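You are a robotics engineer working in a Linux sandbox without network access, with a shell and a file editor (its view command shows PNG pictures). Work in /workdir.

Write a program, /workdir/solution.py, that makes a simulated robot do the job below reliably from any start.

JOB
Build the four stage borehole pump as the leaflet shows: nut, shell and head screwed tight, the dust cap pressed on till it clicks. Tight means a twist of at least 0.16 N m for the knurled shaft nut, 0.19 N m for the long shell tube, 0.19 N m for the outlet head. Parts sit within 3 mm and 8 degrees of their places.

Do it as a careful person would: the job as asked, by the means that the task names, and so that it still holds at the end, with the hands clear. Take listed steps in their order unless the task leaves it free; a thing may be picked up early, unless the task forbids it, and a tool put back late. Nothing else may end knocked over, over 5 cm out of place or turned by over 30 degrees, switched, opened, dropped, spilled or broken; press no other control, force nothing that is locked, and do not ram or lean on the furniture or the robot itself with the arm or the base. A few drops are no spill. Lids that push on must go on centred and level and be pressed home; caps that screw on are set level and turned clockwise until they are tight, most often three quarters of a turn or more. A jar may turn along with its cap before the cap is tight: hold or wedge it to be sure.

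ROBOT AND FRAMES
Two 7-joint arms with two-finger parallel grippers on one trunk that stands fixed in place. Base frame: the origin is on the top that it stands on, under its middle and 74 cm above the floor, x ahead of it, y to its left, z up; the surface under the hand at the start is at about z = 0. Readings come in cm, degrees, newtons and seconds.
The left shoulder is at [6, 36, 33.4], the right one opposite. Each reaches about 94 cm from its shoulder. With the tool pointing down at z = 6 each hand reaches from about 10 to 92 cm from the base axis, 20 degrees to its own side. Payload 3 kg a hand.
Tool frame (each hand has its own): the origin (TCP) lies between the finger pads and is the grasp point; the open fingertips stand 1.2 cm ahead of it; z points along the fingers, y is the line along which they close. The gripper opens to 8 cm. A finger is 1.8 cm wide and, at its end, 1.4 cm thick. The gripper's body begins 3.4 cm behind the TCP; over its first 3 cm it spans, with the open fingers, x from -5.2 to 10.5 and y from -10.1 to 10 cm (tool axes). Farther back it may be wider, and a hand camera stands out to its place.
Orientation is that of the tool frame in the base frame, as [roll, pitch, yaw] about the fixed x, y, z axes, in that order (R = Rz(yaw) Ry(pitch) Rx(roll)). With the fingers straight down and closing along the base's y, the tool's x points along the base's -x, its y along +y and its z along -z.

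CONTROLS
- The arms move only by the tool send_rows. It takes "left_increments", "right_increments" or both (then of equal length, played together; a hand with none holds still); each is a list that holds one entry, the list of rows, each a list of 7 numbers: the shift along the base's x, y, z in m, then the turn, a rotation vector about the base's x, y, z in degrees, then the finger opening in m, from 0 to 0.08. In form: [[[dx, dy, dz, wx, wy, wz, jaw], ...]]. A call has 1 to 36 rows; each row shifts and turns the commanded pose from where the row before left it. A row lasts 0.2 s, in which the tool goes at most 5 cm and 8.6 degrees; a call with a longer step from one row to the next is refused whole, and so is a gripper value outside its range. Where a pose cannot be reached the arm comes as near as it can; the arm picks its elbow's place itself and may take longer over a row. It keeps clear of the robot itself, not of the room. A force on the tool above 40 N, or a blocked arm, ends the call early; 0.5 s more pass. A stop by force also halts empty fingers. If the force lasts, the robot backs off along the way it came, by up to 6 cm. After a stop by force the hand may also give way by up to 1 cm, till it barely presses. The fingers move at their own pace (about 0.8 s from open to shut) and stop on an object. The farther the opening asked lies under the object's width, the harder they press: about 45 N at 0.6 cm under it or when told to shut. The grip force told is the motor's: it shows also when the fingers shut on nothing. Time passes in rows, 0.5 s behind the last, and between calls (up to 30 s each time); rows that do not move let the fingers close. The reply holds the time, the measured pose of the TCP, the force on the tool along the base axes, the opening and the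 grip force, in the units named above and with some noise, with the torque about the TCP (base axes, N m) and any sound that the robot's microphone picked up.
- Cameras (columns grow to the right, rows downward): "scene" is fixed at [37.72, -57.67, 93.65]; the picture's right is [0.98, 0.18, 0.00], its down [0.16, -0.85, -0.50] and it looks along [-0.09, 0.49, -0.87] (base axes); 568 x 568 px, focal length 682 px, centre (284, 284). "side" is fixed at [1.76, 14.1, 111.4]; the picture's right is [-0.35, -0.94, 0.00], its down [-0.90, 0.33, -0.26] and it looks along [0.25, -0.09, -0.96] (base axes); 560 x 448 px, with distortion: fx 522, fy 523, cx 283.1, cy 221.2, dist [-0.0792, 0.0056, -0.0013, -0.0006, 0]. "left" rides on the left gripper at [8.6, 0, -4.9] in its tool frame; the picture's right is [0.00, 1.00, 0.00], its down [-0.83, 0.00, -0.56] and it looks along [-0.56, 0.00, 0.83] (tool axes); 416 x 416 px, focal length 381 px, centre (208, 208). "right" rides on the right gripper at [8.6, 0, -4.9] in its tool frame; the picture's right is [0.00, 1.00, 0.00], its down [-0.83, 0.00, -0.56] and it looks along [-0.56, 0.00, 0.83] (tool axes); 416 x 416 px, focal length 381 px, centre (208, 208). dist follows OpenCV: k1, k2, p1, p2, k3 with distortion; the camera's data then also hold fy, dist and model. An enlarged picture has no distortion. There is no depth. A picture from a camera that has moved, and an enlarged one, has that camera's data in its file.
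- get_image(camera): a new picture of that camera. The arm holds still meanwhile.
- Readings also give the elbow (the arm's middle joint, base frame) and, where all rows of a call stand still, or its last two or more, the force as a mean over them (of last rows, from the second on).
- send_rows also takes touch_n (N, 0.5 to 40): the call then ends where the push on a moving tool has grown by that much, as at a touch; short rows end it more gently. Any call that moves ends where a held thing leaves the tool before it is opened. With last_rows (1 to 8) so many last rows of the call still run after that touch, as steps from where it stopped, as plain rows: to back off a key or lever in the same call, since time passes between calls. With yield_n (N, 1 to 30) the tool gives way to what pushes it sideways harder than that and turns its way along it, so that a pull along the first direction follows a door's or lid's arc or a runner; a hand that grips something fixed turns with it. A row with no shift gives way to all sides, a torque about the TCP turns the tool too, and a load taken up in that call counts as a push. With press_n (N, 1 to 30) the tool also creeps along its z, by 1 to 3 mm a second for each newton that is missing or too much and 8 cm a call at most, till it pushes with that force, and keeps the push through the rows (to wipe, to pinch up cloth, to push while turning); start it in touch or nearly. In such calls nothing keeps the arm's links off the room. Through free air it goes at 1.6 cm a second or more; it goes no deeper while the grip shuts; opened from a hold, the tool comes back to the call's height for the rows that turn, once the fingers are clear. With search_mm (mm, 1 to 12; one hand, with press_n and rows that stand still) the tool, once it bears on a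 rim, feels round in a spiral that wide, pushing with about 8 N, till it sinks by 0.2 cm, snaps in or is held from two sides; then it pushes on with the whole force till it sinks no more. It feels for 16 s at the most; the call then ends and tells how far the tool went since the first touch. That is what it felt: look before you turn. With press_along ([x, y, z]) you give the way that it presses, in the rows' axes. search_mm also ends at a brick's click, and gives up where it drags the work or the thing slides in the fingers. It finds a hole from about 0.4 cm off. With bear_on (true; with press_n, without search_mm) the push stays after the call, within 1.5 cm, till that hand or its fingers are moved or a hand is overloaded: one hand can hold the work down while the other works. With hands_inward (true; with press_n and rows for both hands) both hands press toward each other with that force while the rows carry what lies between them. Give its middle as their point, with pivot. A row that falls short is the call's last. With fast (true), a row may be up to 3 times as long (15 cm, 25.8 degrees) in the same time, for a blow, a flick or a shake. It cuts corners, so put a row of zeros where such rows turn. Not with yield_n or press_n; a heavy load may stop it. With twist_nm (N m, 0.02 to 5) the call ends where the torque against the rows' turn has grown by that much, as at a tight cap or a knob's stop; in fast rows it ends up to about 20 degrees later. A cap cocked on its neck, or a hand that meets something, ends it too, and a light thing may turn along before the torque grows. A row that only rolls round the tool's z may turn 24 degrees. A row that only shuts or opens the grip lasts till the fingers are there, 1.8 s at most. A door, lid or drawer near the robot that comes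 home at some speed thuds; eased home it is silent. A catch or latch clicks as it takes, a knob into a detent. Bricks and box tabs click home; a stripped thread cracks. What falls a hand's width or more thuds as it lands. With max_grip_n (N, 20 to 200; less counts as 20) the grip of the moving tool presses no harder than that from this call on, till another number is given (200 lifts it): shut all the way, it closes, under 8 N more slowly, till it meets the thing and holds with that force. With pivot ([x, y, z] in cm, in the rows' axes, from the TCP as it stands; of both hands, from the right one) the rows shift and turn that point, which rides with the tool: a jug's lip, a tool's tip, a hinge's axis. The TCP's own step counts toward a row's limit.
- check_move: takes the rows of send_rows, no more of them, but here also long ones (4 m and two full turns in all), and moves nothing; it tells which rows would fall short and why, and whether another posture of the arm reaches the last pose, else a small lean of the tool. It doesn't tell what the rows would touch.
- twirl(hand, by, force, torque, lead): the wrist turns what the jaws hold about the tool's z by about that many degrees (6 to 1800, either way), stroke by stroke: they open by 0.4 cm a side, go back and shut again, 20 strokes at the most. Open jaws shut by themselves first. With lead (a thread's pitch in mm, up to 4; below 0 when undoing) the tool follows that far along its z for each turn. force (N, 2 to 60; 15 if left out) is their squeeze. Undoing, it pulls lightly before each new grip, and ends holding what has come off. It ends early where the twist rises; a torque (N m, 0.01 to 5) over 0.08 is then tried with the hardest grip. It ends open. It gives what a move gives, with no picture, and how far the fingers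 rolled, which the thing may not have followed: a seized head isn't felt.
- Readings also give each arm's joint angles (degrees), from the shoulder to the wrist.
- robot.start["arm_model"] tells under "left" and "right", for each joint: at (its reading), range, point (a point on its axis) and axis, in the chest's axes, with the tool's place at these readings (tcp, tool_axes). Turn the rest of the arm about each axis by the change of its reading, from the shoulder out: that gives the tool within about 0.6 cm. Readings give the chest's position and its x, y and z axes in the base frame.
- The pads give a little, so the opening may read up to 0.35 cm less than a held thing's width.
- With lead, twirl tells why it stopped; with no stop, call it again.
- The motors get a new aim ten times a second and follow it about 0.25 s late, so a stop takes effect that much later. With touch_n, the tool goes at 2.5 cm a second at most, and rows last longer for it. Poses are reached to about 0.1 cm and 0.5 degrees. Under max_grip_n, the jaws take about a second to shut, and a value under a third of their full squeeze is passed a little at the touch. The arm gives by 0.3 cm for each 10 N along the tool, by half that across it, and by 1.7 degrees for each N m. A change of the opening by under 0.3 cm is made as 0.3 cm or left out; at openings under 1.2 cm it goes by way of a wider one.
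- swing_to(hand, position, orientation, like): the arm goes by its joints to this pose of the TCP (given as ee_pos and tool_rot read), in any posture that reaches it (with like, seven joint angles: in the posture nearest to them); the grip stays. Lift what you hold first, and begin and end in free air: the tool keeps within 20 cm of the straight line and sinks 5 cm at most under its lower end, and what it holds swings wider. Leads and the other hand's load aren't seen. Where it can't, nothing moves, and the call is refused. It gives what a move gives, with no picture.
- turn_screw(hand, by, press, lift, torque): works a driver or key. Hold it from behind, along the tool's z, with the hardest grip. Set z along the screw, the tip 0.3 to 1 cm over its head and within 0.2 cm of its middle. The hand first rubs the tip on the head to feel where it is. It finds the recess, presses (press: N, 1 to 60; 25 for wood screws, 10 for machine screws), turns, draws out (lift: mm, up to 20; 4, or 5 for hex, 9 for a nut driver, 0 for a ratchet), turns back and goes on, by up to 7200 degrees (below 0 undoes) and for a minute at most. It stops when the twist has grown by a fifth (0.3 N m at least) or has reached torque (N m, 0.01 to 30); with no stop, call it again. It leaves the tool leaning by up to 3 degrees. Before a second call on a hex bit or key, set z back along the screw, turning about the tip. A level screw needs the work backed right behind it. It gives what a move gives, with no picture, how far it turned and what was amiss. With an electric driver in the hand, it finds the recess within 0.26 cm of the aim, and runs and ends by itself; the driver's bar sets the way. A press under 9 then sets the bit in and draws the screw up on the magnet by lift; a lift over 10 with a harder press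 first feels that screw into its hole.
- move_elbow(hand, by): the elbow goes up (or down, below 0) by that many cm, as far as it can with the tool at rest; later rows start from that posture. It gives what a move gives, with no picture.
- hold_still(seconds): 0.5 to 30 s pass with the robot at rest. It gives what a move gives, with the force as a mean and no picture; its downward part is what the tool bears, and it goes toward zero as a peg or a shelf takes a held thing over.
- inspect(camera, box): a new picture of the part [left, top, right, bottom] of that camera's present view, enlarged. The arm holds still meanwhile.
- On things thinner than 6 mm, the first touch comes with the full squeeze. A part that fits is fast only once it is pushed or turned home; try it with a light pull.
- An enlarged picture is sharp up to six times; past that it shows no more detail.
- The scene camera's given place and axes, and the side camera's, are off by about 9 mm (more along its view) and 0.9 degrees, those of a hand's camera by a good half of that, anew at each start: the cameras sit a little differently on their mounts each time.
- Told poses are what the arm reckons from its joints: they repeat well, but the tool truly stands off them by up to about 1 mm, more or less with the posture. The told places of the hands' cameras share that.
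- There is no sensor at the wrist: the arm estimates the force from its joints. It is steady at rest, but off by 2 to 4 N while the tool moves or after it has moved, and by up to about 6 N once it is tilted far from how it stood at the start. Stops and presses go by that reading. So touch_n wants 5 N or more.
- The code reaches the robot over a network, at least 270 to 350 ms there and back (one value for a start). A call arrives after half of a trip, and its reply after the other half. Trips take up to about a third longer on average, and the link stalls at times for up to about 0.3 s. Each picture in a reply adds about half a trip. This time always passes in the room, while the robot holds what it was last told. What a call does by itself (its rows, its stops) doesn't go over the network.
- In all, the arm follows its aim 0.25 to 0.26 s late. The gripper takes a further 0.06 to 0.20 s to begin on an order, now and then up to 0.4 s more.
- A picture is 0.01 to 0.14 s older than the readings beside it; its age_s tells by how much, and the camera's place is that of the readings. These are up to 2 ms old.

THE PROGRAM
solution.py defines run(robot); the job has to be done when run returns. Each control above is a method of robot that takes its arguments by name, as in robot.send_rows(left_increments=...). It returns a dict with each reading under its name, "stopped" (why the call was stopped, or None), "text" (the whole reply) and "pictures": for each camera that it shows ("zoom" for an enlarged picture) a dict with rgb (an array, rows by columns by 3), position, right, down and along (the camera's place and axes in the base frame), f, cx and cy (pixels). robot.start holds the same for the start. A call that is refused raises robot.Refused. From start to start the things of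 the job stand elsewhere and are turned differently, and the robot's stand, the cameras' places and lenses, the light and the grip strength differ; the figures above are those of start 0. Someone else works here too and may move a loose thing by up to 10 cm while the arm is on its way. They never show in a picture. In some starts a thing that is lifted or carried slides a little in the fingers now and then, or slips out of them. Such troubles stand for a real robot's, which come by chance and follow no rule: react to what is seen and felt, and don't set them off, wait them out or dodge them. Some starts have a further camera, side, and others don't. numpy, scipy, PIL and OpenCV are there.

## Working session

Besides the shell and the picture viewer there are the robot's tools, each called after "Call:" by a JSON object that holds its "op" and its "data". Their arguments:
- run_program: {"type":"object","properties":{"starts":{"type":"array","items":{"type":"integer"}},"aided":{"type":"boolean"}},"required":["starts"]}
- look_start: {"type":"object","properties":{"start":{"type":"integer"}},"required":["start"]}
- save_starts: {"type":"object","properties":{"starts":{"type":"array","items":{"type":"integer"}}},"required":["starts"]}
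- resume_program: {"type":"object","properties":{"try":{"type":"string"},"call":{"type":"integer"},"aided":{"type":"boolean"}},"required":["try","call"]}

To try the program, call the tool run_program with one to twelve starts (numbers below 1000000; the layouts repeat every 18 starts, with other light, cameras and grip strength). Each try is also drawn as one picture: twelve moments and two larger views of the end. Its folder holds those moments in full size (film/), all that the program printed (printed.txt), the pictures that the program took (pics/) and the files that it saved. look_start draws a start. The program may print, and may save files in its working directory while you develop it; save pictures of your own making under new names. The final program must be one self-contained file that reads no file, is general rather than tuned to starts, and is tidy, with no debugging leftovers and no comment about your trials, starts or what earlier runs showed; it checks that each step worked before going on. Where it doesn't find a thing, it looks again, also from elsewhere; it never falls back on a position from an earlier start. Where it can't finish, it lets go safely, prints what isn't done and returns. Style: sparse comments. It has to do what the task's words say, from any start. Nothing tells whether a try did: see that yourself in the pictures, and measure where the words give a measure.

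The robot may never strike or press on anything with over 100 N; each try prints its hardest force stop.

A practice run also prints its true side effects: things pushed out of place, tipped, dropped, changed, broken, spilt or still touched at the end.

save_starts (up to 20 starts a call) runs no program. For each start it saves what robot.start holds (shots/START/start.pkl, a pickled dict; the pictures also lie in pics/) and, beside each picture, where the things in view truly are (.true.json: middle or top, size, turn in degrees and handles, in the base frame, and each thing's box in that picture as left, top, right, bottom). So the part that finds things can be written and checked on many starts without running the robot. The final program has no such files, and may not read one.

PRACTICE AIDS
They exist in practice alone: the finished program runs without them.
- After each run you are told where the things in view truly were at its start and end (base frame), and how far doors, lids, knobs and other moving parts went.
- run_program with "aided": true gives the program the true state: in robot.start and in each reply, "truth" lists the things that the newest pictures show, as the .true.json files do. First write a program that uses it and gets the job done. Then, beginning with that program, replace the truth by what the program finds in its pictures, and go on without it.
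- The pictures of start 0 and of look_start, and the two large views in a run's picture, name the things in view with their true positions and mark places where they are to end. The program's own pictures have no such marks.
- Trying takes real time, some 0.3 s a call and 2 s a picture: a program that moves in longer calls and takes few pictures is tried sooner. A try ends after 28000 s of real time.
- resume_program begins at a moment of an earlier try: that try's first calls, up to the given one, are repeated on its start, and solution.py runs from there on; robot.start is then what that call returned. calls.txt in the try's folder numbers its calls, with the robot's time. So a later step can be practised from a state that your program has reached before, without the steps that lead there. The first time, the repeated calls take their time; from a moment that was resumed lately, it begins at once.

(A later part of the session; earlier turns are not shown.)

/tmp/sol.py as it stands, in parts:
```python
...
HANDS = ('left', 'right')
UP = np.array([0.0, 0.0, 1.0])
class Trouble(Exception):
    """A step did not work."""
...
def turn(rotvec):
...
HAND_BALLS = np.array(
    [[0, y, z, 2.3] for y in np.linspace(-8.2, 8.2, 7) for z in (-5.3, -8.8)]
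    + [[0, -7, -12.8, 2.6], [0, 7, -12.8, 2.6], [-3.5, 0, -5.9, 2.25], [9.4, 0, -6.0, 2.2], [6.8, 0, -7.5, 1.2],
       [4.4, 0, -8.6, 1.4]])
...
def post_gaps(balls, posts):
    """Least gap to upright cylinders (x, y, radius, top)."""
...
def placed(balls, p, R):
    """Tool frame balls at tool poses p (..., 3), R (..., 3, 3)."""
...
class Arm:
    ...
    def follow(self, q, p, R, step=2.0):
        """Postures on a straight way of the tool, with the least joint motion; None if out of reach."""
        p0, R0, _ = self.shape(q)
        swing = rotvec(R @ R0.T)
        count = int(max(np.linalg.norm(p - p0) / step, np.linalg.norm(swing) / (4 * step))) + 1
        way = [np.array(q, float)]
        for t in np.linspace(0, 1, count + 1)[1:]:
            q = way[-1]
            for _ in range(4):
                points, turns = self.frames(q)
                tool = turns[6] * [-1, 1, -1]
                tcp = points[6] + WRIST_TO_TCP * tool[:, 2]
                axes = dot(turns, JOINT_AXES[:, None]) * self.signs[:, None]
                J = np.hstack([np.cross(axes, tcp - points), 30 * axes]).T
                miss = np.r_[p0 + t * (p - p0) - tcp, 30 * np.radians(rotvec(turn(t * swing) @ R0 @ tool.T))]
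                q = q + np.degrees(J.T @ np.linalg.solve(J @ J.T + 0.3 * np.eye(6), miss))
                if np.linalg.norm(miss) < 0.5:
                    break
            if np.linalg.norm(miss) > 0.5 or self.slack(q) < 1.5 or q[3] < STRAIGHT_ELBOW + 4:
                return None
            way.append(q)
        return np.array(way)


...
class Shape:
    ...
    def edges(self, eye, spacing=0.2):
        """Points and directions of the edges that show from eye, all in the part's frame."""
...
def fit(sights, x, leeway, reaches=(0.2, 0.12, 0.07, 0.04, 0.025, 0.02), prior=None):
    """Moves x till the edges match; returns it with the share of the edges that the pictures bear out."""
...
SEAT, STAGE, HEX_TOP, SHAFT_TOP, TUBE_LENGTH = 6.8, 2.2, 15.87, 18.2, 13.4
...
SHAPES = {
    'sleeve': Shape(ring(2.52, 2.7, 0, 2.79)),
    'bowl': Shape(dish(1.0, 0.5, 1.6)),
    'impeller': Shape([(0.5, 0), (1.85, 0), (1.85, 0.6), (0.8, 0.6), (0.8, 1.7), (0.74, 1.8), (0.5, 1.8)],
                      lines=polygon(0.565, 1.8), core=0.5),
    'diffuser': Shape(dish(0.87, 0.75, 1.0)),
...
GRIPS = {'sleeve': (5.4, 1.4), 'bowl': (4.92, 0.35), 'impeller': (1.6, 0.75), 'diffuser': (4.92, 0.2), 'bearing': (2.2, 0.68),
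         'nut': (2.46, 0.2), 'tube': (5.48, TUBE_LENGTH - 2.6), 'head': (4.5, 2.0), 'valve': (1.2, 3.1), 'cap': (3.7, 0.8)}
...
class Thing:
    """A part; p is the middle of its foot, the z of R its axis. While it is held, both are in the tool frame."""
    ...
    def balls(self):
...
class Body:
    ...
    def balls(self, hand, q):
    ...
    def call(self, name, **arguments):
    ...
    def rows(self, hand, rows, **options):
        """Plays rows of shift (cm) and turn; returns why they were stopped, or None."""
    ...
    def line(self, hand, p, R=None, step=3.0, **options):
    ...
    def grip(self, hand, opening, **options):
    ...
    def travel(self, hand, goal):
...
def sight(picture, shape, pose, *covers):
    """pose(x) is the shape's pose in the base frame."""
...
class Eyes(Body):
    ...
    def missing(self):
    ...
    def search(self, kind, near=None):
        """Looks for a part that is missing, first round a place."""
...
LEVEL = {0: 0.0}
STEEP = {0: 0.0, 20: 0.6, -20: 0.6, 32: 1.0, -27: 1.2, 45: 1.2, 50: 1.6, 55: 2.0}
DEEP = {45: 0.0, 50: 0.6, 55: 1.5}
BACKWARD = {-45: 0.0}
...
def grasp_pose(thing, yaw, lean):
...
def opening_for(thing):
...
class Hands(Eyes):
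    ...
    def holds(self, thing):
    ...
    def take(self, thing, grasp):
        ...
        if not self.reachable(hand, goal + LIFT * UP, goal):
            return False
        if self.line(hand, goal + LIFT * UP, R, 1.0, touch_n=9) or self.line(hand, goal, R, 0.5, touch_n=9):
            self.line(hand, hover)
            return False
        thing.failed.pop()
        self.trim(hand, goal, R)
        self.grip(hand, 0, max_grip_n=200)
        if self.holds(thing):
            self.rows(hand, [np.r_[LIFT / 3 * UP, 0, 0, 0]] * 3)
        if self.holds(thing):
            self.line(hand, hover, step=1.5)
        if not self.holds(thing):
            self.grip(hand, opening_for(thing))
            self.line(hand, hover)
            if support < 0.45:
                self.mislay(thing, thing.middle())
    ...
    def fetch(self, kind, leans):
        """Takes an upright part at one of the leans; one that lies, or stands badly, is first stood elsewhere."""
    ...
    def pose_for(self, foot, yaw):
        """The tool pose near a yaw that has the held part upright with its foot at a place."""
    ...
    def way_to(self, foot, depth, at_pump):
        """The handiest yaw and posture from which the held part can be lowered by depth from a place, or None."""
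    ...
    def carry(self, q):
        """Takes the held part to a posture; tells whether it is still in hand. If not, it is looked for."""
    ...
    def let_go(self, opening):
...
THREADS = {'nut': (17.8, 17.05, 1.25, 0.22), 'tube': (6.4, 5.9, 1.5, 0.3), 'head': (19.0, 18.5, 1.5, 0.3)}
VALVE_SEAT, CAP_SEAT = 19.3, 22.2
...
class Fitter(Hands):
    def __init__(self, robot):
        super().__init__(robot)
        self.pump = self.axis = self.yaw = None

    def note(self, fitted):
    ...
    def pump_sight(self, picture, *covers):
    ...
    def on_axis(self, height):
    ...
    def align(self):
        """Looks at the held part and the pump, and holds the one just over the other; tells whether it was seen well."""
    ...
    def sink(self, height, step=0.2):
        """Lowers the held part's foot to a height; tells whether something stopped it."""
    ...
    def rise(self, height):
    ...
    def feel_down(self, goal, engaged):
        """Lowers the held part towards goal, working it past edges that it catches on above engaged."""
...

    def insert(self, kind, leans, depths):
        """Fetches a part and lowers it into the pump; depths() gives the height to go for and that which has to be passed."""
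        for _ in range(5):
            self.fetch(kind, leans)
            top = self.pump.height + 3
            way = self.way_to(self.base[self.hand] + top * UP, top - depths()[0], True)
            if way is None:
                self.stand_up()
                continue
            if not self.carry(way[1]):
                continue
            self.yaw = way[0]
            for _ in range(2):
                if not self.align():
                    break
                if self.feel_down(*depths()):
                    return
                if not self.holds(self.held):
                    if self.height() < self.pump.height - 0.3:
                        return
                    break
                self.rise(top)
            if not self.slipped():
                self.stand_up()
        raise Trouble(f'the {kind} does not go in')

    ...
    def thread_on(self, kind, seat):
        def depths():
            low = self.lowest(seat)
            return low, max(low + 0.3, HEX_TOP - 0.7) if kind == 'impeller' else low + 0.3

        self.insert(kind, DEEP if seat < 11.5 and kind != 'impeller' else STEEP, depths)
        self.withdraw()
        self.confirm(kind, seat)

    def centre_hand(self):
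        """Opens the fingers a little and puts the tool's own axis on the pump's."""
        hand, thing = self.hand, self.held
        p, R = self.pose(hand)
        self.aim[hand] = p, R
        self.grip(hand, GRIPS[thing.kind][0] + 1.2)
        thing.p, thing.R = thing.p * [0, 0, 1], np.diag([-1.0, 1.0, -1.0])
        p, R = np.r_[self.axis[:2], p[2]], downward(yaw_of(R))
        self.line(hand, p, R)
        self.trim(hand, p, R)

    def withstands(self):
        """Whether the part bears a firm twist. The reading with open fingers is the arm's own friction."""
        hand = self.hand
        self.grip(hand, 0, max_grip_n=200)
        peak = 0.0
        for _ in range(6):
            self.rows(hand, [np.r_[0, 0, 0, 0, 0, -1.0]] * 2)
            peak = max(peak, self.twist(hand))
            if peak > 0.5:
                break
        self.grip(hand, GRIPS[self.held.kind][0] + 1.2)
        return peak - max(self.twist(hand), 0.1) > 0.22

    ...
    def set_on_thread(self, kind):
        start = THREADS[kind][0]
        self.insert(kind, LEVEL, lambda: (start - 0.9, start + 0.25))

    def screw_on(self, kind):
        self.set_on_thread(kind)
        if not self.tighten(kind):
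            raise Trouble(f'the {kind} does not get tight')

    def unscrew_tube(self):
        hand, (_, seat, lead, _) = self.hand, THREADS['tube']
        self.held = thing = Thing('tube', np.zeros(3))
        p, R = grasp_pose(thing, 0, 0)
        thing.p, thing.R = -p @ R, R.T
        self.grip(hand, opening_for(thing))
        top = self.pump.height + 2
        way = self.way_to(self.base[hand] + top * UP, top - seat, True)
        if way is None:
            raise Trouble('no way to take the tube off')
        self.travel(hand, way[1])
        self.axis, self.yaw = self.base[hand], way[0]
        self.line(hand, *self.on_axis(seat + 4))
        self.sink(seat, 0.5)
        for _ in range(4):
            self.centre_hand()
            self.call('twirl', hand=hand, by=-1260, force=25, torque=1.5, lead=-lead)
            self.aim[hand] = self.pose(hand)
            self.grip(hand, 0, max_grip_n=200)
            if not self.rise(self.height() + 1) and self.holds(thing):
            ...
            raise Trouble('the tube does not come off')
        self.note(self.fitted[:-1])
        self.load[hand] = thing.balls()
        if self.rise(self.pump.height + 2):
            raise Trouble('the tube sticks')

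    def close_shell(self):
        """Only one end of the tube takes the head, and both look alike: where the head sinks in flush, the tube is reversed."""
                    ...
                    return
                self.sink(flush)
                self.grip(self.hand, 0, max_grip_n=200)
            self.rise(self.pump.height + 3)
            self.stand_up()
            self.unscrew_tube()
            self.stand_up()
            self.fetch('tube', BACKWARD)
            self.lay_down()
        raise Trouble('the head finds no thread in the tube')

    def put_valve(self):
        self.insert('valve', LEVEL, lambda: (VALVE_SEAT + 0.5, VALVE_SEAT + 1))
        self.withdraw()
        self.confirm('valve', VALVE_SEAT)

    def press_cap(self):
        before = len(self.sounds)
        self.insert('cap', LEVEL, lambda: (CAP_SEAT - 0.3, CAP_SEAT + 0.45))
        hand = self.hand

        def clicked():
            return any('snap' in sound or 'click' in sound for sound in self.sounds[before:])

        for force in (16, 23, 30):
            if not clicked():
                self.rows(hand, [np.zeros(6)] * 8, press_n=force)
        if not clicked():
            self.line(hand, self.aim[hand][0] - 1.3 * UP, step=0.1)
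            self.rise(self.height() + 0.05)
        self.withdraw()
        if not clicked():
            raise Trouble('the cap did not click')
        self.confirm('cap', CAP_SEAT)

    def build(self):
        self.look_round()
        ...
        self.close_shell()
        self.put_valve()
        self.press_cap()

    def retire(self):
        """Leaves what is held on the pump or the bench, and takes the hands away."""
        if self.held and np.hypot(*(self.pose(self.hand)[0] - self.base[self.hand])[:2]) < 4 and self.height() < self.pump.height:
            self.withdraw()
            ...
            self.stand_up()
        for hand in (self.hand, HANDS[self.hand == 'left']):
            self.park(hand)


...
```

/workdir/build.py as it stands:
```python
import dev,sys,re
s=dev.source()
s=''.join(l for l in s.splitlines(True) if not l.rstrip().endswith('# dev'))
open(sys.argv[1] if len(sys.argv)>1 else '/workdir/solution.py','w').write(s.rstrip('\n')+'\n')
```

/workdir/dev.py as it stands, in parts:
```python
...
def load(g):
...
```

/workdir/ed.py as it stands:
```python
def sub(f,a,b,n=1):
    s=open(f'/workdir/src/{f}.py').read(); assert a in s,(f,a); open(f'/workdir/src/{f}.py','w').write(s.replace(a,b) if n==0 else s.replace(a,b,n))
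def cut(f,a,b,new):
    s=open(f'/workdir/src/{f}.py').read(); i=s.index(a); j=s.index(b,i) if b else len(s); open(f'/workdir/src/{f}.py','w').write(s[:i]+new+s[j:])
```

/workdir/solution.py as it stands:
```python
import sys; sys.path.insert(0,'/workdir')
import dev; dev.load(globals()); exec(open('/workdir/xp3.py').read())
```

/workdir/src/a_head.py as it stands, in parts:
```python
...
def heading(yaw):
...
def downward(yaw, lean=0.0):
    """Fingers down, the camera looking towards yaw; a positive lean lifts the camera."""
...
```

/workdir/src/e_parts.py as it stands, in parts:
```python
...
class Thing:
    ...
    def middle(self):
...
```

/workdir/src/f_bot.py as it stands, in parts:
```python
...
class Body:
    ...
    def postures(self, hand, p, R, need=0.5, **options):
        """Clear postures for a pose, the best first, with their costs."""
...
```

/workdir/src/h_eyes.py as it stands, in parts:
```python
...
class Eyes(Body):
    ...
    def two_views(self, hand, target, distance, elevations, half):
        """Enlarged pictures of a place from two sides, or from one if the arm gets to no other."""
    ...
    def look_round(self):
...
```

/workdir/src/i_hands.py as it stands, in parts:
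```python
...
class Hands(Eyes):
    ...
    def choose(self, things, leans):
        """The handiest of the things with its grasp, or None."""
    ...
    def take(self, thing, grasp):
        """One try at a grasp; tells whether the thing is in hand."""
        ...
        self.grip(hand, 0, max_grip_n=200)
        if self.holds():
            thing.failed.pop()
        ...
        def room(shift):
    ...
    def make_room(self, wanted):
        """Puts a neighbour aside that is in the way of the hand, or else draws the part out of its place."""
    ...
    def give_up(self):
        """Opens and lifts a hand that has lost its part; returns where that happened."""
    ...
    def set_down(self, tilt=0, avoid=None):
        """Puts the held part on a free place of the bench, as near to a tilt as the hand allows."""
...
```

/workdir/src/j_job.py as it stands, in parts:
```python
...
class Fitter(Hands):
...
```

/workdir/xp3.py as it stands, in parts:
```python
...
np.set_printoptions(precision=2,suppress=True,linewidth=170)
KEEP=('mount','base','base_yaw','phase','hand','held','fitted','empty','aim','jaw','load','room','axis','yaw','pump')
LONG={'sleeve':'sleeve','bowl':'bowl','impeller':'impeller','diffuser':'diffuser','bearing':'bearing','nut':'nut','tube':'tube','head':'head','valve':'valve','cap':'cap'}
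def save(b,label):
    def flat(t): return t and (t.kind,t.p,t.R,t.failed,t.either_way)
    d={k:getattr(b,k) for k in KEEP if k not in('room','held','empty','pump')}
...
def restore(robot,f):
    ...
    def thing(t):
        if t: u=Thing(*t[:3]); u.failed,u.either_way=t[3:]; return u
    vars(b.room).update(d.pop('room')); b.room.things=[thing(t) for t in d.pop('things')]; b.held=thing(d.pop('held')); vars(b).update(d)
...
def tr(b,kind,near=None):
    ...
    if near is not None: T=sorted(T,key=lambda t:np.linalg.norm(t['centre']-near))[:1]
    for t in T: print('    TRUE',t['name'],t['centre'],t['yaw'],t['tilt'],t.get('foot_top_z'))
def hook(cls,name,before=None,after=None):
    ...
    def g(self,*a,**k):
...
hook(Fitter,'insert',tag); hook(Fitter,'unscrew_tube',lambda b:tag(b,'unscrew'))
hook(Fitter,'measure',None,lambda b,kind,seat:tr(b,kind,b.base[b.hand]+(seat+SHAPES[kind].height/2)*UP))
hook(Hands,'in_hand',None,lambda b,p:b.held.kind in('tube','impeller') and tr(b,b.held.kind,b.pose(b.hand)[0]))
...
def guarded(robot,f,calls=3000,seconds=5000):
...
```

```bash
cd /workdir; cat > /tmp/e.py <<'EOF'
from ed import *
sub('j_job',"self.pump = self.axis = self.yaw = None","self.axis = self.yaw = None")
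sub('j_job',"self.holds(thing)","self.holds()",0)
cut('j_job','''    def insert(''','''    def centre_hand(''','''    def way_down(self, top, low):
        return self.way_to(lambda yaw: self.pose_for(self.base[self.hand] + low * UP, yaw), top - low, True)

    def at_pump(self):
        return np.hypot(*(self.pose(self.hand)[0] - self.base[self.hand])[:2]) < 7

    def insert(self, kind, leans, depths):
        """Fetches a part and lowers it into the pump; depths() gives the height to go for and that which has to be passed.
        Tells whether the part is still in hand there."""
        for _ in range(7):
            self.fetch(kind, leans)
            top = self.pump.height + 2
            way = self.way_down(top, depths()[0])
            if way and self.carry(way[1]):
                self.axis, self.yaw = self.base[self.hand], way[0]
                for _ in range(2):
                    if not self.align():
                        break
                    if self.feel_down(*depths()):
                        return True
                    if not self.holds():
                        break
                    self.rise(top)
            if self.holds():
                self.set_down()
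            elif self.at_pump():
                print('amiss: slipped at the pump')  # dev
                self.withdraw()
                return False
            else:
                self.search(kind, self.give_up())
        raise Trouble(f'the {kind} does not go in')

    def withdraw(self):
        hand, height = self.hand, self.height()
        top = max(self.pump.height, height + self.held.shape.height)
        self.let_go(opening_for(self.span) - 0.6)
        self.line(hand, self.aim[hand][0] + (top + 2 - height) * UP)

    def measure(self, kind, low, high):
        """Looks from two sides for a part on the pump with its foot between two heights.
        Returns where the foot is from the base, the part's tilt and how well the pictures bear that out."""
        hand, shape = self.hand, SHAPES[kind]
        base, upright = self.base[hand], turn([0, 0, self.base_yaw + self.phase])
        self.room.pump.append((*base[:2], shape.radius + 0.1, high + shape.height))
        pictures = self.two_views(hand, base + (low + high + shape.height) / 2 * UP, max(17, self.pump.height - low + 13),
                                  (48, 56), max(5.5, (high - low + shape.height) / 2 + 2))

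        def fitted(height):
            def pose(x):
                R = turn([x[6], x[7], 0]) @ upright @ turn([0, 0, x[8]])
                return base + height * UP + x[:3] + x[3:6] + (UP - R[:, 2]) * shape.height / 2, R

            own = [sight(picture, shape, pose, (self.pump, base, np.eye(3))) for picture in pictures]
            rest = [self.pump_sight(picture, (shape, *pose(np.zeros(9)))) for picture in pictures]
            x, _ = fit(own + rest, np.zeros(9), [0.06, 0.06, 0.03, 0.4, 0.4, 0.4, 6, 6, 8], (0.2, 0.12, 0.07, 0.04, 0.03))
            return height * UP + x[3:6], np.hypot(x[6], x[7]), np.concatenate([edges.support for edges in own] + [[0]]).mean()

        foot, tilt, support = max(map(fitted, np.arange(low, high + 0.1, 0.5)), key=lambda result: result[2])
        print('measured', kind, (foot - low * UP).round(2), round(tilt, 1), round(support, 2))  # dev
        return foot, tilt, support

    def confirm(self, kind, seat):
        """Checks in pictures that a part sits in its place, and then counts it as fitted."""
        for _ in range(2):
            foot, tilt, support = self.measure(kind, seat, seat)
            if support > 0.42 and np.linalg.norm(foot - seat * UP) < 0.25 and tilt < 6:
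                self.note(self.fitted + [(kind, seat)])
                return True
        print('amiss: not seated')  # dev
        return False

    def lowest(self, height):
        """How near to a height the held part's foot can be brought: the shaft's tip must not meet the hand."""
        for z in np.arange(SHAFT_TOP, height, -0.1):
            p, R = self.pose_for((z - 0.1) * UP, 0)
            if post_gaps(placed(HAND_BALLS, p, R), [(0, 0, 0.5, SHAFT_TOP)]).min() < 0.05:
                return z
        return height

    def reach_for(self, kind, height):
        """Lowers the open fingers round a part on the pump."""
        hand, self.span = self.hand, GRIPS[kind][0]
        self.grip(hand, opening_for(self.span))
        for lean in (0, 45, 52):
            self.held = thing = Thing(kind, np.zeros(3))
            p, R = grasp_pose(thing, 0, lean)
            thing.p, thing.R = -p @ R, R.T
            low, top = self.lowest(height), max(self.pump.height, height + thing.shape.height) + 2
            way = self.way_down(top, low) if low < height + 0.9 else None
            if way:
                self.travel(hand, way[1])
                self.axis, self.yaw = self.base[hand], way[0]
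                self.line(hand, *self.on_axis(top))
                self.sink(low, 0.4)
                return
        self.held = None
        raise Trouble(f'no way to take the {kind} off the pump')

    def lift_off(self):
        """Puts the part that the fingers are round back on the bench."""
        hand, kind = self.hand, self.held.kind
        self.grip(hand, 0, max_grip_n=200)
        if self.holds() and self.rise(self.pump.height + 2) and self.holds():
            raise Trouble(f'the {kind} sticks on the pump')
        if self.holds():
            self.note(self.fitted)
            self.load[hand] = self.held.balls()
            self.set_down()
        else:
            self.withdraw()

    def reclaim(self, kind, seat):
        """Gets a part that has gone amiss at the pump back among those on the bench."""
        for _ in range(3):
            foot, _, support = self.measure(kind, seat, self.pump.height + 0.5)
            if support < 0.38:
                break
            self.reach_for(kind, foot[2])
            self.lift_off()
            if not self.missing()[kind]:
                return
        self.search(kind, self.base[self.hand])
        self.note(self.fitted)

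    def put_on(self, kind, leans, seat, depths):
        for _ in range(4):
            if self.insert(kind, leans, depths):
                self.withdraw()
            if self.confirm(kind, seat):
                return
            self.reclaim(kind, seat)
        raise Trouble(f'the {kind} does not sit in its place')

    def thread_on(self, kind, seat):
        def depths():
            low = self.lowest(seat + (0.9 if kind == 'impeller' else 0.35))
            return low, max(low + 0.3, HEX_TOP - 0.7) if kind == 'impeller' else low + 0.3

        self.put_on(kind, DEEP if seat < 11.5 and kind != 'impeller' else STEEP, seat, depths)

''')
sub('j_job',"self.grip(hand, GRIPS[thing.kind][0] + 1.2)","self.grip(hand, self.span + 1.2)")
sub('j_job',"self.grip(hand, GRIPS[self.held.kind][0] + 1.2)","self.grip(hand, self.span + 1.2)")
sub('j_job','''                self.confirm(kind, seat)
                return True''','''                if not self.confirm(kind, seat):
                    raise Trouble(f'the {kind} is tight, but not in its place')
                return True''')
cut('j_job','''        start = THREADS[kind][0]
''','''    def screw_on(''','''        start, seat = THREADS[kind][:2]
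        for _ in range(4):
            if self.insert(kind, LEVEL, lambda: (start - 0.9, start + 0.25)):
                return
            self.reclaim(kind, seat)
        raise Trouble(f'the {kind} keeps slipping')

''')
cut('j_job','''        self.held = thing = Thing('tube', np.zeros(3))''','''        for _ in range(4):
            self.centre_hand()
            self.call('twirl', hand=hand, by=-1260''','''        self.reach_for('tube', seat)
''')
cut('j_job','''        self.note(self.fitted[:-1])
''','''    def close_shell(''','''        self.note(self.fitted[:-1])
        self.lift_off()

''')
cut('j_job','''                self.sink(flush)
''','''    def build(''','''                self.sink(flush)
            print('amiss: wrong end')  # dev
            self.lift_off()
            if self.missing()['head']:
                self.reclaim('head', flush)
            self.unscrew_tube()
            if self.missing()['tube']:
                self.reclaim('tube', THREADS['tube'][1])
            self.fetch('tube', BACKWARD)
            self.set_down(90)
        raise Trouble('the head finds no thread in the tube')

    def press_cap(self):
        before = len(self.sounds)

        def clicked():
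            return any('snap' in sound or 'click' in sound for sound in self.sounds[before:])

        for _ in range(4):
            if self.insert('cap', LEVEL, lambda: (CAP_SEAT - 0.3, CAP_SEAT + 0.45)):
                for force in (16, 23, 30):
                    if not clicked():
                        self.rows(self.hand, [np.zeros(6)] * 8, press_n=force)
                if not clicked():
                    self.line(self.hand, self.aim[self.hand][0] - 1.3 * UP, step=0.1)
                    self.rise(self.height() + 0.05)
                self.withdraw()
            if clicked() and self.confirm('cap', CAP_SEAT):
                return
            self.reclaim('cap', CAP_SEAT)
        raise Trouble('the cap does not click on')

''')
sub('j_job',"        self.put_valve()\n","        self.put_on('valve', LEVEL, VALVE_SEAT, lambda: (VALVE_SEAT + 0.5, VALVE_SEAT + 1))\n")
cut('j_job','''        if self.held and np.hypot(''','''        for hand in (self.hand, HANDS[self.hand == 'left']):
            self.park''','''        if self.held and self.at_pump() and self.axis is not None and self.height() < self.pump.height:
            self.withdraw()
        elif self.held:
            self.set_down()
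''')
EOF
python3 - < /tmp/e.py; python3 build.py /tmp/sol.py; python3 -c "
import importlib.util,sys
exec(open('/tmp/sol.py').read()); print('ok')"; grep -n "stand_up\|lay_down\|put_down\|mislay\|slipped()\|\.empty\|\.admit\|lying(" src/*.py; cat fake.py | head -60
```

```text
ok
src/f_bot.py:26:            self.room.admit(self.balls(hand, self.joints(hand)))
# kinematic stand-in for planning tests
class Fake:
    class Refused(Exception): pass
    def __init__(s,start,verbose=False):
        s.start=start; s.state={k:v for k,v in start.items() if k not in('pictures','truth')}; s.arms={h:Arm(start,h) for h in HANDS}; s.n=0; s.verbose=verbose; s.tag=''
        for h in HANDS: s.set(h,np.array(start[h+'_joint angles']))
    def set(s,h,q):
        p,R,_=s.arms[h].shape(q); s.state=dict(s.state,**{h+'_joint angles':q,h+'_ee_pos':p,h+'_tool_rot':Rotation.from_matrix(R).as_euler('xyz',degrees=True)}); s.n+=1
        if s.verbose: print('   ',h,p.round(0),q.round(0))
        return s.state
    def swing_to(s,hand,position,orientation,like): return s.set(hand,np.array(like))
    def hold_still(s,seconds): return s.state
    def send_rows(s,**k):
        h='left' if 'left_increments' in k else 'right'; rows=np.array(k[h+'_increments'][0]); q=np.array(s.state[h+'_joint angles']); p,R,_=s.arms[h].shape(q)
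        way=s.arms[h].follow(q,p+100*rows[:,:3].sum(0),turn(rows[:,3:6].sum(0))@R); assert way is not None
        s.state[h+'_grip_width']=rows[-1,6]*100
        return s.set(h,way[-1])
```

```bash
cd /workdir; python3 - <<'EOF'
s=open('xp3.py').read()
s=s.replace("def flat(t): return t and (t.kind,t.p,t.R,t.failed,t.either_way)","def flat(t): return t and {k:v for k,v in vars(t).items() if k!='shape'}")
s=s.replace("if t: u=Thing(*t[:3]); u.failed,u.either_way=t[3:]; return u","if t: u=Thing(t['kind'],t['p'],t['R']); vars(u).update(t); return u")
s=s.replace("'empty','aim'","'span','aim'")
s=s.replace("hook(Fitter,'measure',None,lambda b,kind,seat:","hook(Eyes,'study',None,lambda b,g:tr(b,g.kind,g.middle()))\nhook(Fitter,'measure',None,lambda b,kind,seat,high:")
s=s.replace("    for t in T: print('    TRUE',t['name'],t['centre'],t['yaw'],t['tilt'],t.get('foot_top_z'))","    for t in T: print('    TRUE',t['name'],t['centre'],t['yaw'],t.get('tilt'),t.get('foot_top_z'))")
open('xp3.py','w').write(s)
EOF
cat > keep/drop.py <<'EOF'
import sys; sys.path.insert(0,'/workdir')
import dev; dev.load(globals()); exec(open('/workdir/xp3.py').read())
SETS=[['diffuser','bowl','impeller','valve','cap'],['bearing','head','nut','sleeve','diffuser']]
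def right(b,kind,before):
    for n in range(7):
        wanted=[t for t in b.room.things if t.kind==kind and t not in before]
        if wanted[0].upright() and b.choose(wanted,STEEP): print('amiss: (righted',kind,'in',n,')'); return
        choice=b.choose(wanted,STEEP); save(b,'right')
        if not choice: b.make_room(wanted)
        elif b.take(*choice): b.set_down()
    print('amiss: (NOT righted',kind,')')
def go(robot):
    b=Fitter(robot); b.look_round(); b.note([])
    seed=int(abs(robot.start['left_ee_pos'][0]*100)); rng=np.random.default_rng(seed)
    for kind in SETS[b.base['left'][1]>0]:
        robot.tag=kind; print('#### drop',kind)
        b.fetch(kind,{45:0,32:1,20:2,0:3}); before=list(b.room.things); h=b.hand
        for _ in range(200):
            if rng.random()<0.3: p=b.base[h]+rng.uniform(6,9)*heading(rng.uniform(0,360))+22*UP; lean=rng.choice([45,0,-45])
            else: p=np.array([rng.uniform(24,44),rng.uniform(-30,30),13]); lean=rng.choice([-75,-60])
            q,_=b.postures(h,p,downward(rng.uniform(0,360),lean),2.0)
            if len(q): break
        b.travel(h,q[0]); print('dropped at',p.round(),lean); b.let_go(8); save(b,'dropped')
        try:
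            b.search(kind,p); right(b,kind,before)
        except Trouble as t: print('Stopped:',t)
def run(robot): guarded(robot,go)
EOF
cp keep/drop.py solution.py
```

```text
(no output)
```

Call:
{"op": "run_program", "data": {"starts": [0,1,2,3], "aided": true}}

```text
start 0: the program ran to its end; ended at 106 s after 55 calls; force stops 0; side effects: none; picture: runs/036_start0/film.png
truly, at the start (base frame, cm): strainer sleeve middle [25.7, 20.9, 1.4], turned -80.0 degrees; stage bowl middle [11.4, -8.1, 0.8], turned 74.0 degrees; stage impeller middle [47.3, -5.7, 0.9], turned 15.0 degrees; diffuser plate middle [19.4, 36.0, 0.5], turned 58.0 degrees; stage bowl middle [27.6, 3.3, 0.8], turned -58.0 degrees; stage impeller middle [37.9, -36.4, 0.9], turned -25.0 degrees; diffuser plate middle [36.2, 25.2, 0.5], turned 114.0 degrees; stage bowl middle [35.1, 14.2, 0.8], turned 64.0 degrees; stage impeller middle [27.2, -25.3, 0.9], turned 167.0 degrees; diffuser plate middle [3.7, -21.6, 0.5], turned -147.0 degrees; stage bowl middle [11.3, 6.8, 0.8], turned -146.0 degrees; stage impeller middle [35.0, -4.5, 0.9], turned -165.0 degrees; diffuser plate middle [41.3, -17.5, 0.5], turned -23.0 degrees; top bearing middle [14.0, 19.0, 0.7], turned 58.0 degrees; check valve middle [32.7, -17.5, 2.1], turned -96.0 degrees; knurled shaft nut middle [40.8, -8.4, 0.6], turned -108.0 degrees
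truly, at the end (base frame, cm): strainer sleeve middle [25.7, 20.9, 1.4], turned -80.0 degrees; stage bowl middle [11.4, -8.1, 0.8], turned 74.0 degrees; stage impeller middle [47.3, -5.7, 0.9], turned 15.0 degrees; diffuser plate middle [19.4, 36.0, 0.5], turned 58.0 degrees; stage bowl middle [27.6, 3.3, 0.8], turned -58.0 degrees; stage impeller middle [37.9, -36.4, 0.9], turned -25.0 degrees; diffuser plate middle [36.2, 25.2, 0.5], turned 114.0 degrees; stage bowl middle [35.1, 14.2, 0.8], turned 64.0 degrees; stage impeller middle [27.2, -25.3, 0.9], turned 167.0 degrees; diffuser plate middle [3.7, -21.6, 0.5], turned -147.0 degrees; stage bowl middle [11.3, 6.8, 0.8], turned -146.0 degrees; stage impeller middle [35.0, -4.5, 0.9], turned -165.0 degrees; diffuser plate middle [41.3, -17.5, 0.5], turned -23.0 degrees; top bearing middle [14.0, 19.0, 0.7], turned 58.0 degrees; check valve middle [32.7, -17.5, 2.1], turned -96.0 degrees; knurled shaft nut middle [40.8, -8.4, 0.6], turned -108.0 degrees
Traceback (most recent call last):
## end 55 real=106 cpu=36

start 1: the program ran to its end; ended at 102 s after 53 calls; force stops 0; side effects: none; picture: runs/036_start1/film.png
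truly, at the start (base frame, cm): strainer sleeve middle [32.8, 7.2, 1.4], turned 2.0 degrees; stage bowl middle [21.5, -3.1, 0.8], turned -86.0 degrees; stage impeller middle [28.6, -9.3, 0.9], turned -58.0 degrees; diffuser plate middle [12.3, 6.1, 0.5], turned 83.0 degrees; stage bowl middle [20.9, 13.2, 0.8], turned -121.0 degrees; stage impeller middle [24.7, -28.8, 0.9], turned -66.0 degrees; diffuser plate middle [11.2, 18.3, 0.5], turned 33.0 degrees; stage bowl middle [22.8, 23.1, 0.8], turned 79.0 degrees; stage impeller middle [35.7, -32.5, 0.9], turned -47.0 degrees; diffuser plate middle [45.1, -43.7, 0.5], turned 41.0 degrees; stage bowl middle [32.3, 16.0, 0.8], turned 177.0 degrees; stage impeller middle [19.0, -35.9, 0.9], turned -164.0 degrees; diffuser plate middle [45.5, -21.5, 0.5], turned 111.0 degrees; top bearing middle [20.4, -13.6, 0.7], turned -29.0 degrees; check valve middle [18.4, -23.1, 2.1], turned 140.0 degrees; knurled shaft nut middle [38.9, 6.2, 0.6], turned 20.0 degrees
truly, at the end (base frame, cm): strainer sleeve middle [32.8, 7.2, 1.4], turned 2.0 degrees; stage bowl middle [21.5, -3.1, 0.8], turned -86.0 degrees; stage impeller middle [28.6, -9.3, 0.9], turned -58.0 degrees; diffuser plate middle [12.3, 6.1, 0.5], turned 83.0 degrees; stage bowl middle [20.9, 13.2, 0.8], turned -121.0 degrees; stage impeller middle [24.7, -28.8, 0.9], turned -66.0 degrees; diffuser plate middle [11.2, 18.3, 0.5], turned 33.0 degrees; stage bowl middle [22.8, 23.1, 0.8], turned 79.0 degrees; stage impeller middle [35.7, -32.5, 0.9], turned -47.0 degrees; diffuser plate middle [45.1, -43.7, 0.5], turned 41.0 degrees; stage bowl middle [32.3, 16.0, 0.8], turned 177.0 degrees; stage impeller middle [19.0, -35.9, 0.9], turned -164.0 degrees;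 diffuser plate middle [45.5, -21.5, 0.5], turned 111.0 degrees; top bearing middle [20.4, -13.6, 0.7], turned -29.0 degrees; check valve middle [18.4, -23.1, 2.1], turned 140.0 degrees; knurled shaft nut middle [38.9, 6.2, 0.6], turned 20.0 degrees
Traceback (most recent call last):
## end 53 real=111 cpu=34

start 2: the program ran to its end; ended at 100 s after 53 calls; force stops 0; side effects: none; picture: runs/036_start2/film.png
truly, at the start (base frame, cm): strainer sleeve middle [45.0, 16.4, 1.4], turned -25.0 degrees; stage bowl middle [37.5, -15.0, 0.8], turned -173.0 degrees; stage impeller middle [48.2, 7.1, 0.9], turned -45.0 degrees; diffuser plate middle [18.1, 14.0, 0.5], turned -101.0 degrees; stage bowl middle [32.1, 13.7, 0.8], turned -161.0 degrees; stage impeller middle [44.6, -24.3, 0.9], turned 128.0 degrees; diffuser plate middle [23.9, 29.0, 0.5], turned 62.0 degrees; stage bowl middle [7.7, 19.4, 0.8], turned 169.0 degrees; stage impeller middle [48.6, -6.9, 0.9], turned 140.0 degrees; diffuser plate middle [10.8, -18.8, 0.5], turned -47.0 degrees; stage bowl middle [55.5, 27.2, 0.8], turned 91.0 degrees; stage impeller middle [44.2, -34.3, 0.9], turned 6.0 degrees; diffuser plate middle [17.1, -5.9, 0.5], turned 138.0 degrees; top bearing middle [46.3, -15.7, 0.7], turned 139.0 degrees; check valve middle [25.7, -6.4, 2.1], turned -83.0 degrees; knurled shaft nut middle [43.7, 26.2, 0.6], turned -17.0 degrees
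truly, at the end (base frame, cm): strainer sleeve middle [45.0, 16.4, 1.4], turned -25.0 degrees; stage bowl middle [37.5, -15.0, 0.8], turned -173.0 degrees; stage impeller middle [48.2, 7.1, 0.9], turned -45.0 degrees; diffuser plate middle [18.1, 14.0, 0.5], turned -101.0 degrees; stage bowl middle [32.1, 13.7, 0.8], turned -161.0 degrees; stage impeller middle [44.6, -24.3, 0.9], turned 128.0 degrees; diffuser plate middle [23.9, 29.0, 0.5], turned 62.0 degrees; stage bowl middle [7.7, 19.4, 0.8], turned 169.0 degrees; stage impeller middle [48.6, -6.9, 0.9], turned 140.0 degrees; diffuser plate middle [10.8, -18.8, 0.5], turned -47.0 degrees; stage bowl middle [55.5, 27.2, 0.8], turned 91.0 degrees; stage impeller middle [44.2, -34.3, 0.9], turned 6.0 degrees; diffuser plate middle [17.1, -5.9, 0.5], turned 138.0 degrees; top bearing middle [46.3, -15.7, 0.7], turned 139.0 degrees; check valve middle [25.7, -6.4, 2.1], turned -83.0 degrees; knurled shaft nut middle [43.7, 26.2, 0.6], turned -17.0 degrees
Traceback (most recent call last):
## end 53 real=108 cpu=34

start 3: the program ran to its end; ended at 105 s after 53 calls; force stops 0; side effects: none; picture: runs/036_start3/film.png
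truly, at the start (base frame, cm): strainer sleeve middle [26.3, -15.2, 1.4], turned 5.0 degrees; stage bowl middle [30.9, 21.6, 0.8], turned 139.0 degrees; stage impeller middle [26.9, -39.5, 0.9], turned 67.0 degrees; diffuser plate middle [48.5, -10.9, 0.5], turned -79.0 degrees; stage bowl middle [32.6, 39.1, 0.8], turned 134.0 degrees; stage impeller middle [19.8, -25.9, 0.9], turned -148.0 degrees; diffuser plate middle [43.9, 26.0, 0.5], turned 12.0 degrees; stage bowl middle [10.8, 15.7, 0.8], turned 129.0 degrees; stage impeller middle [18.1, -13.1, 0.9], turned 120.0 degrees; diffuser plate middle [47.7, -19.3, 0.5], turned 177.0 degrees; stage bowl middle [28.3, 9.3, 0.8], turned 47.0 degrees; stage impeller middle [42.4, -38.4, 0.9], turned 116.0 degrees; diffuser plate middle [26.8, -28.9, 0.5], turned 4.0 degrees; top bearing middle [23.7, -3.9, 0.7], turned -6.0 degrees; check valve middle [38.4, -26.2, 2.1], turned -169.0 degrees; knurled shaft nut middle [16.6, 9.2, 0.6], turned -165.0 degrees
truly, at the end (base frame, cm): strainer sleeve middle [26.3, -15.2, 1.4], turned 5.0 degrees; stage bowl middle [30.9, 21.6, 0.8], turned 139.0 degrees; stage impeller middle [26.9, -39.5, 0.9], turned 67.0 degrees; diffuser plate middle [48.5, -10.9, 0.5], turned -79.0 degrees; stage bowl middle [32.6, 39.1, 0.8], turned 134.0 degrees; stage impeller middle [19.8, -25.9, 0.9], turned -148.0 degrees; diffuser plate middle [43.9, 26.0, 0.5], turned 12.0 degrees; stage bowl middle [10.8, 15.7, 0.8], turned 129.0 degrees; stage impeller middle [18.1, -13.1, 0.9], turned 120.0 degrees; diffuser plate middle [47.7, -19.3, 0.5], turned 177.0 degrees; stage bowl middle [28.3, 9.3, 0.8], turned 47.0 degrees; stage impeller middle [42.4, -38.4, 0.9], turned 116.0 degrees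; diffuser plate middle [26.8, -28.9, 0.5], turned 4.0 degrees; top bearing middle [23.7, -3.9, 0.7], turned -6.0 degrees; check valve middle [38.4, -26.2, 2.1], turned -169.0 degrees; knurled shaft nut middle [16.6, 9.2, 0.6], turned -165.0 degrees
Traceback (most recent call last):
## end 53 real=108 cpu=33
```

```bash
cd /workdir; tail -12 runs/036_start0/my/log.txt | cut -c1-200
```

```text
  [53] 103.5 swing_to r dq 2  -> [35.04, -4.79, 21.21] [-179.9, 22.0, -108.4] F[3.4, -0.2, 1.7] Tz0.47 w8.0 0.0
  [54] 105.0 hold_still r  {'seconds': 0.5} -> [35.04, -4.78, 21.2] [-179.8, 21.9, -108.3] F[3.4, -0.1, 1.7] Tz0.45 w8.0 0.0
  [55] inspect right 
calibrated right [38.4   3.95 -0.01  0.18 -0.17 -0.42 -0.05 -0.16  0.03  0.47] 0.6412870715662004
found 19 Counter()
Traceback (most recent call last):
  File "<string>", line 39, in guarded
  File "solution.py", line 15, in go
    for kind in SETS[b.base['left'][1]>0]:
                ~~~~^^^^^^^^^^^^^^^^^^^^^
TypeError: list indices must be integers or slices, not numpy.bool
## end 55 real=106 cpu=36
```

```bash
cd /workdir; sed -i "s/SETS\[b.base\['left'\]\[1\]>0\]/SETS[int(b.base['left'][1]>0)]/" keep/drop.py; cp keep/drop.py solution.py
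cat > ev.sh <<'EOF'
# events of a run
grep -v "^  \[\|^   tight\|^pump\|^found\|fingers rolled\|strokes\|^phase\|^calibrated\|>> stopped in row.*as was asked" runs/$1*/my/log.txt | cut -c1-${2:-150}
EOF
```

```text
(no output)
```

Call:
{"op": "run_program", "data": {"starts": [0,1], "aided": true}}

```text
start 0: the program ran to its end; ended at 701 s after 319 calls; force stops 2, the hardest at 40 N; side effects: none; picture: runs/037_start0/film.png
truly, at the start (base frame, cm): strainer sleeve middle [25.7, 20.9, 1.4], turned -80.0 degrees; stage bowl middle [11.4, -8.1, 0.8], turned 74.0 degrees; stage impeller middle [47.3, -5.7, 0.9], turned 15.0 degrees; diffuser plate middle [19.4, 36.0, 0.5], turned 58.0 degrees; stage bowl middle [27.6, 3.3, 0.8], turned -58.0 degrees; stage impeller middle [37.9, -36.4, 0.9], turned -25.0 degrees; diffuser plate middle [36.2, 25.2, 0.5], turned 114.0 degrees; stage bowl middle [35.1, 14.2, 0.8], turned 64.0 degrees; stage impeller middle [27.2, -25.3, 0.9], turned 167.0 degrees; diffuser plate middle [3.7, -21.6, 0.5], turned -147.0 degrees; stage bowl middle [11.3, 6.8, 0.8], turned -146.0 degrees; stage impeller middle [35.0, -4.5, 0.9], turned -165.0 degrees; diffuser plate middle [41.3, -17.5, 0.5], turned -23.0 degrees; top bearing middle [14.0, 19.0, 0.7], turned 58.0 degrees; check valve middle [32.7, -17.5, 2.1], turned -96.0 degrees; knurled shaft nut middle [40.8, -8.4, 0.6], turned -108.0 degrees
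truly, at the end (base frame, cm): strainer sleeve middle [32.5, -7.2, 1.4], turned -47.0 degrees; stage bowl middle [11.4, -8.1, 0.8], turned 74.0 degrees; stage impeller middle [47.3, -5.7, 0.9], turned 15.0 degrees; diffuser plate middle [19.4, 36.0, 0.5], turned 58.0 degrees; stage bowl middle [27.6, 3.3, 0.8], turned -58.0 degrees; stage impeller middle [37.9, -36.4, 0.9], turned -25.0 degrees; diffuser plate middle [36.2, 25.3, 0.5], turned 114.0 degrees; stage bowl middle [46.0, 44.0, 0.8], turned 125.0 degrees; stage impeller middle [27.2, -25.3, 0.9], turned 167.0 degrees; diffuser plate middle [3.7, -21.6, 0.5], turned -147.0 degrees; stage bowl middle [11.3, 6.8, 0.8], turned -146.0 degrees; stage impeller middle [33.1, -7.5, 0.9], turned -162.0 degrees; diffuser plate middle [49.0, 9.3, 0.5], turned 81.0 degrees; top bearing middle [42.0, 20.0, 0.7], turned 127.0 degrees; check valve middle [32.7, -17.5, 2.1], turned -96.0 degrees; knurled shaft nut middle [40.4, 16.2, 0.6], turned 55.0 degrees
      >> heard: thud
amiss: (righted bearing in 2 )
      >> heard: thud
amiss: (righted head in 1 )
      >> heard: thud
amiss: (righted nut in 0 )
      >> heard: thud
amiss: (righted sleeve in 1 )
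      >> heard: thud
amiss: (righted diffuser in 1 )
## end 319 real=492 cpu=149

start 1: the program ran to its end; ended at 1082 s after 443 calls; force stops 0; side effects: none; picture: runs/037_start1/film.png
truly, at the start (base frame, cm): strainer sleeve middle [32.8, 7.2, 1.4], turned 2.0 degrees; stage bowl middle [21.5, -3.1, 0.8], turned -86.0 degrees; stage impeller middle [28.6, -9.3, 0.9], turned -58.0 degrees; diffuser plate middle [12.3, 6.1, 0.5], turned 83.0 degrees; stage bowl middle [20.9, 13.2, 0.8], turned -121.0 degrees; stage impeller middle [24.7, -28.8, 0.9], turned -66.0 degrees; diffuser plate middle [11.2, 18.3, 0.5], turned 33.0 degrees; stage bowl middle [22.8, 23.1, 0.8], turned 79.0 degrees; stage impeller middle [35.7, -32.5, 0.9], turned -47.0 degrees; diffuser plate middle [45.1, -43.7, 0.5], turned 41.0 degrees; stage bowl middle [32.3, 16.0, 0.8], turned 177.0 degrees; stage impeller middle [19.0, -35.9, 0.9], turned -164.0 degrees; diffuser plate middle [45.5, -21.5, 0.5], turned 111.0 degrees; top bearing middle [20.4, -13.6, 0.7], turned -29.0 degrees; check valve middle [18.4, -23.1, 2.1], turned 140.0 degrees; knurled shaft nut middle [38.9, 6.2, 0.6], turned 20.0 degrees
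truly, at the end (base frame, cm): strainer sleeve middle [32.4, 7.4, 1.4], turned 7.0 degrees; stage bowl middle [37.9, 2.7, 0.8], turned -139.0 degrees; stage impeller middle [25.6, -10.2, 0.9], turned -87.0 degrees; diffuser plate middle [12.3, 6.1, 0.5], turned 83.0 degrees; stage bowl middle [20.9, 13.2, 0.8], turned -121.0 degrees; stage impeller middle [24.3, -27.0, 0.9], turned -55.0 degrees; diffuser plate middle [11.2, 18.3, 0.5], turned 33.0 degrees; stage bowl middle [22.8, 23.1, 0.8], turned 79.0 degrees; stage impeller middle [29.8, 35.1, 0.9], turned 170.0 degrees; diffuser plate middle [21.6, -40.6, 0.5], turned -3.0 degrees; stage bowl middle [32.3, 16.0, 0.8], turned 177.0 degrees; stage impeller middle [19.0, -35.9, 0.9], turned -164.0 degrees; diffuser plate middle [45.5, -21.5, 0.5], turned 111.0 degrees; top bearing middle [20.4, -13.6, 0.7], turned -29.0 degrees; check valve middle [38.4, -32.2, 2.1], turned 149.0 degrees; knurled shaft nut middle [38.9, 6.2, 0.6], turned 20.0 degrees
amiss: (righted diffuser in 0 )
      >> heard: thud
amiss: (righted bowl in 0 )
      >> heard: thud
Stopped: a impeller is nowhere to be seen
      >> heard: thud
amiss: (righted valve in 1 )
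      >> heard: thud
amiss: (righted cap in 0 )
## end 435 real=816 cpu=312
```

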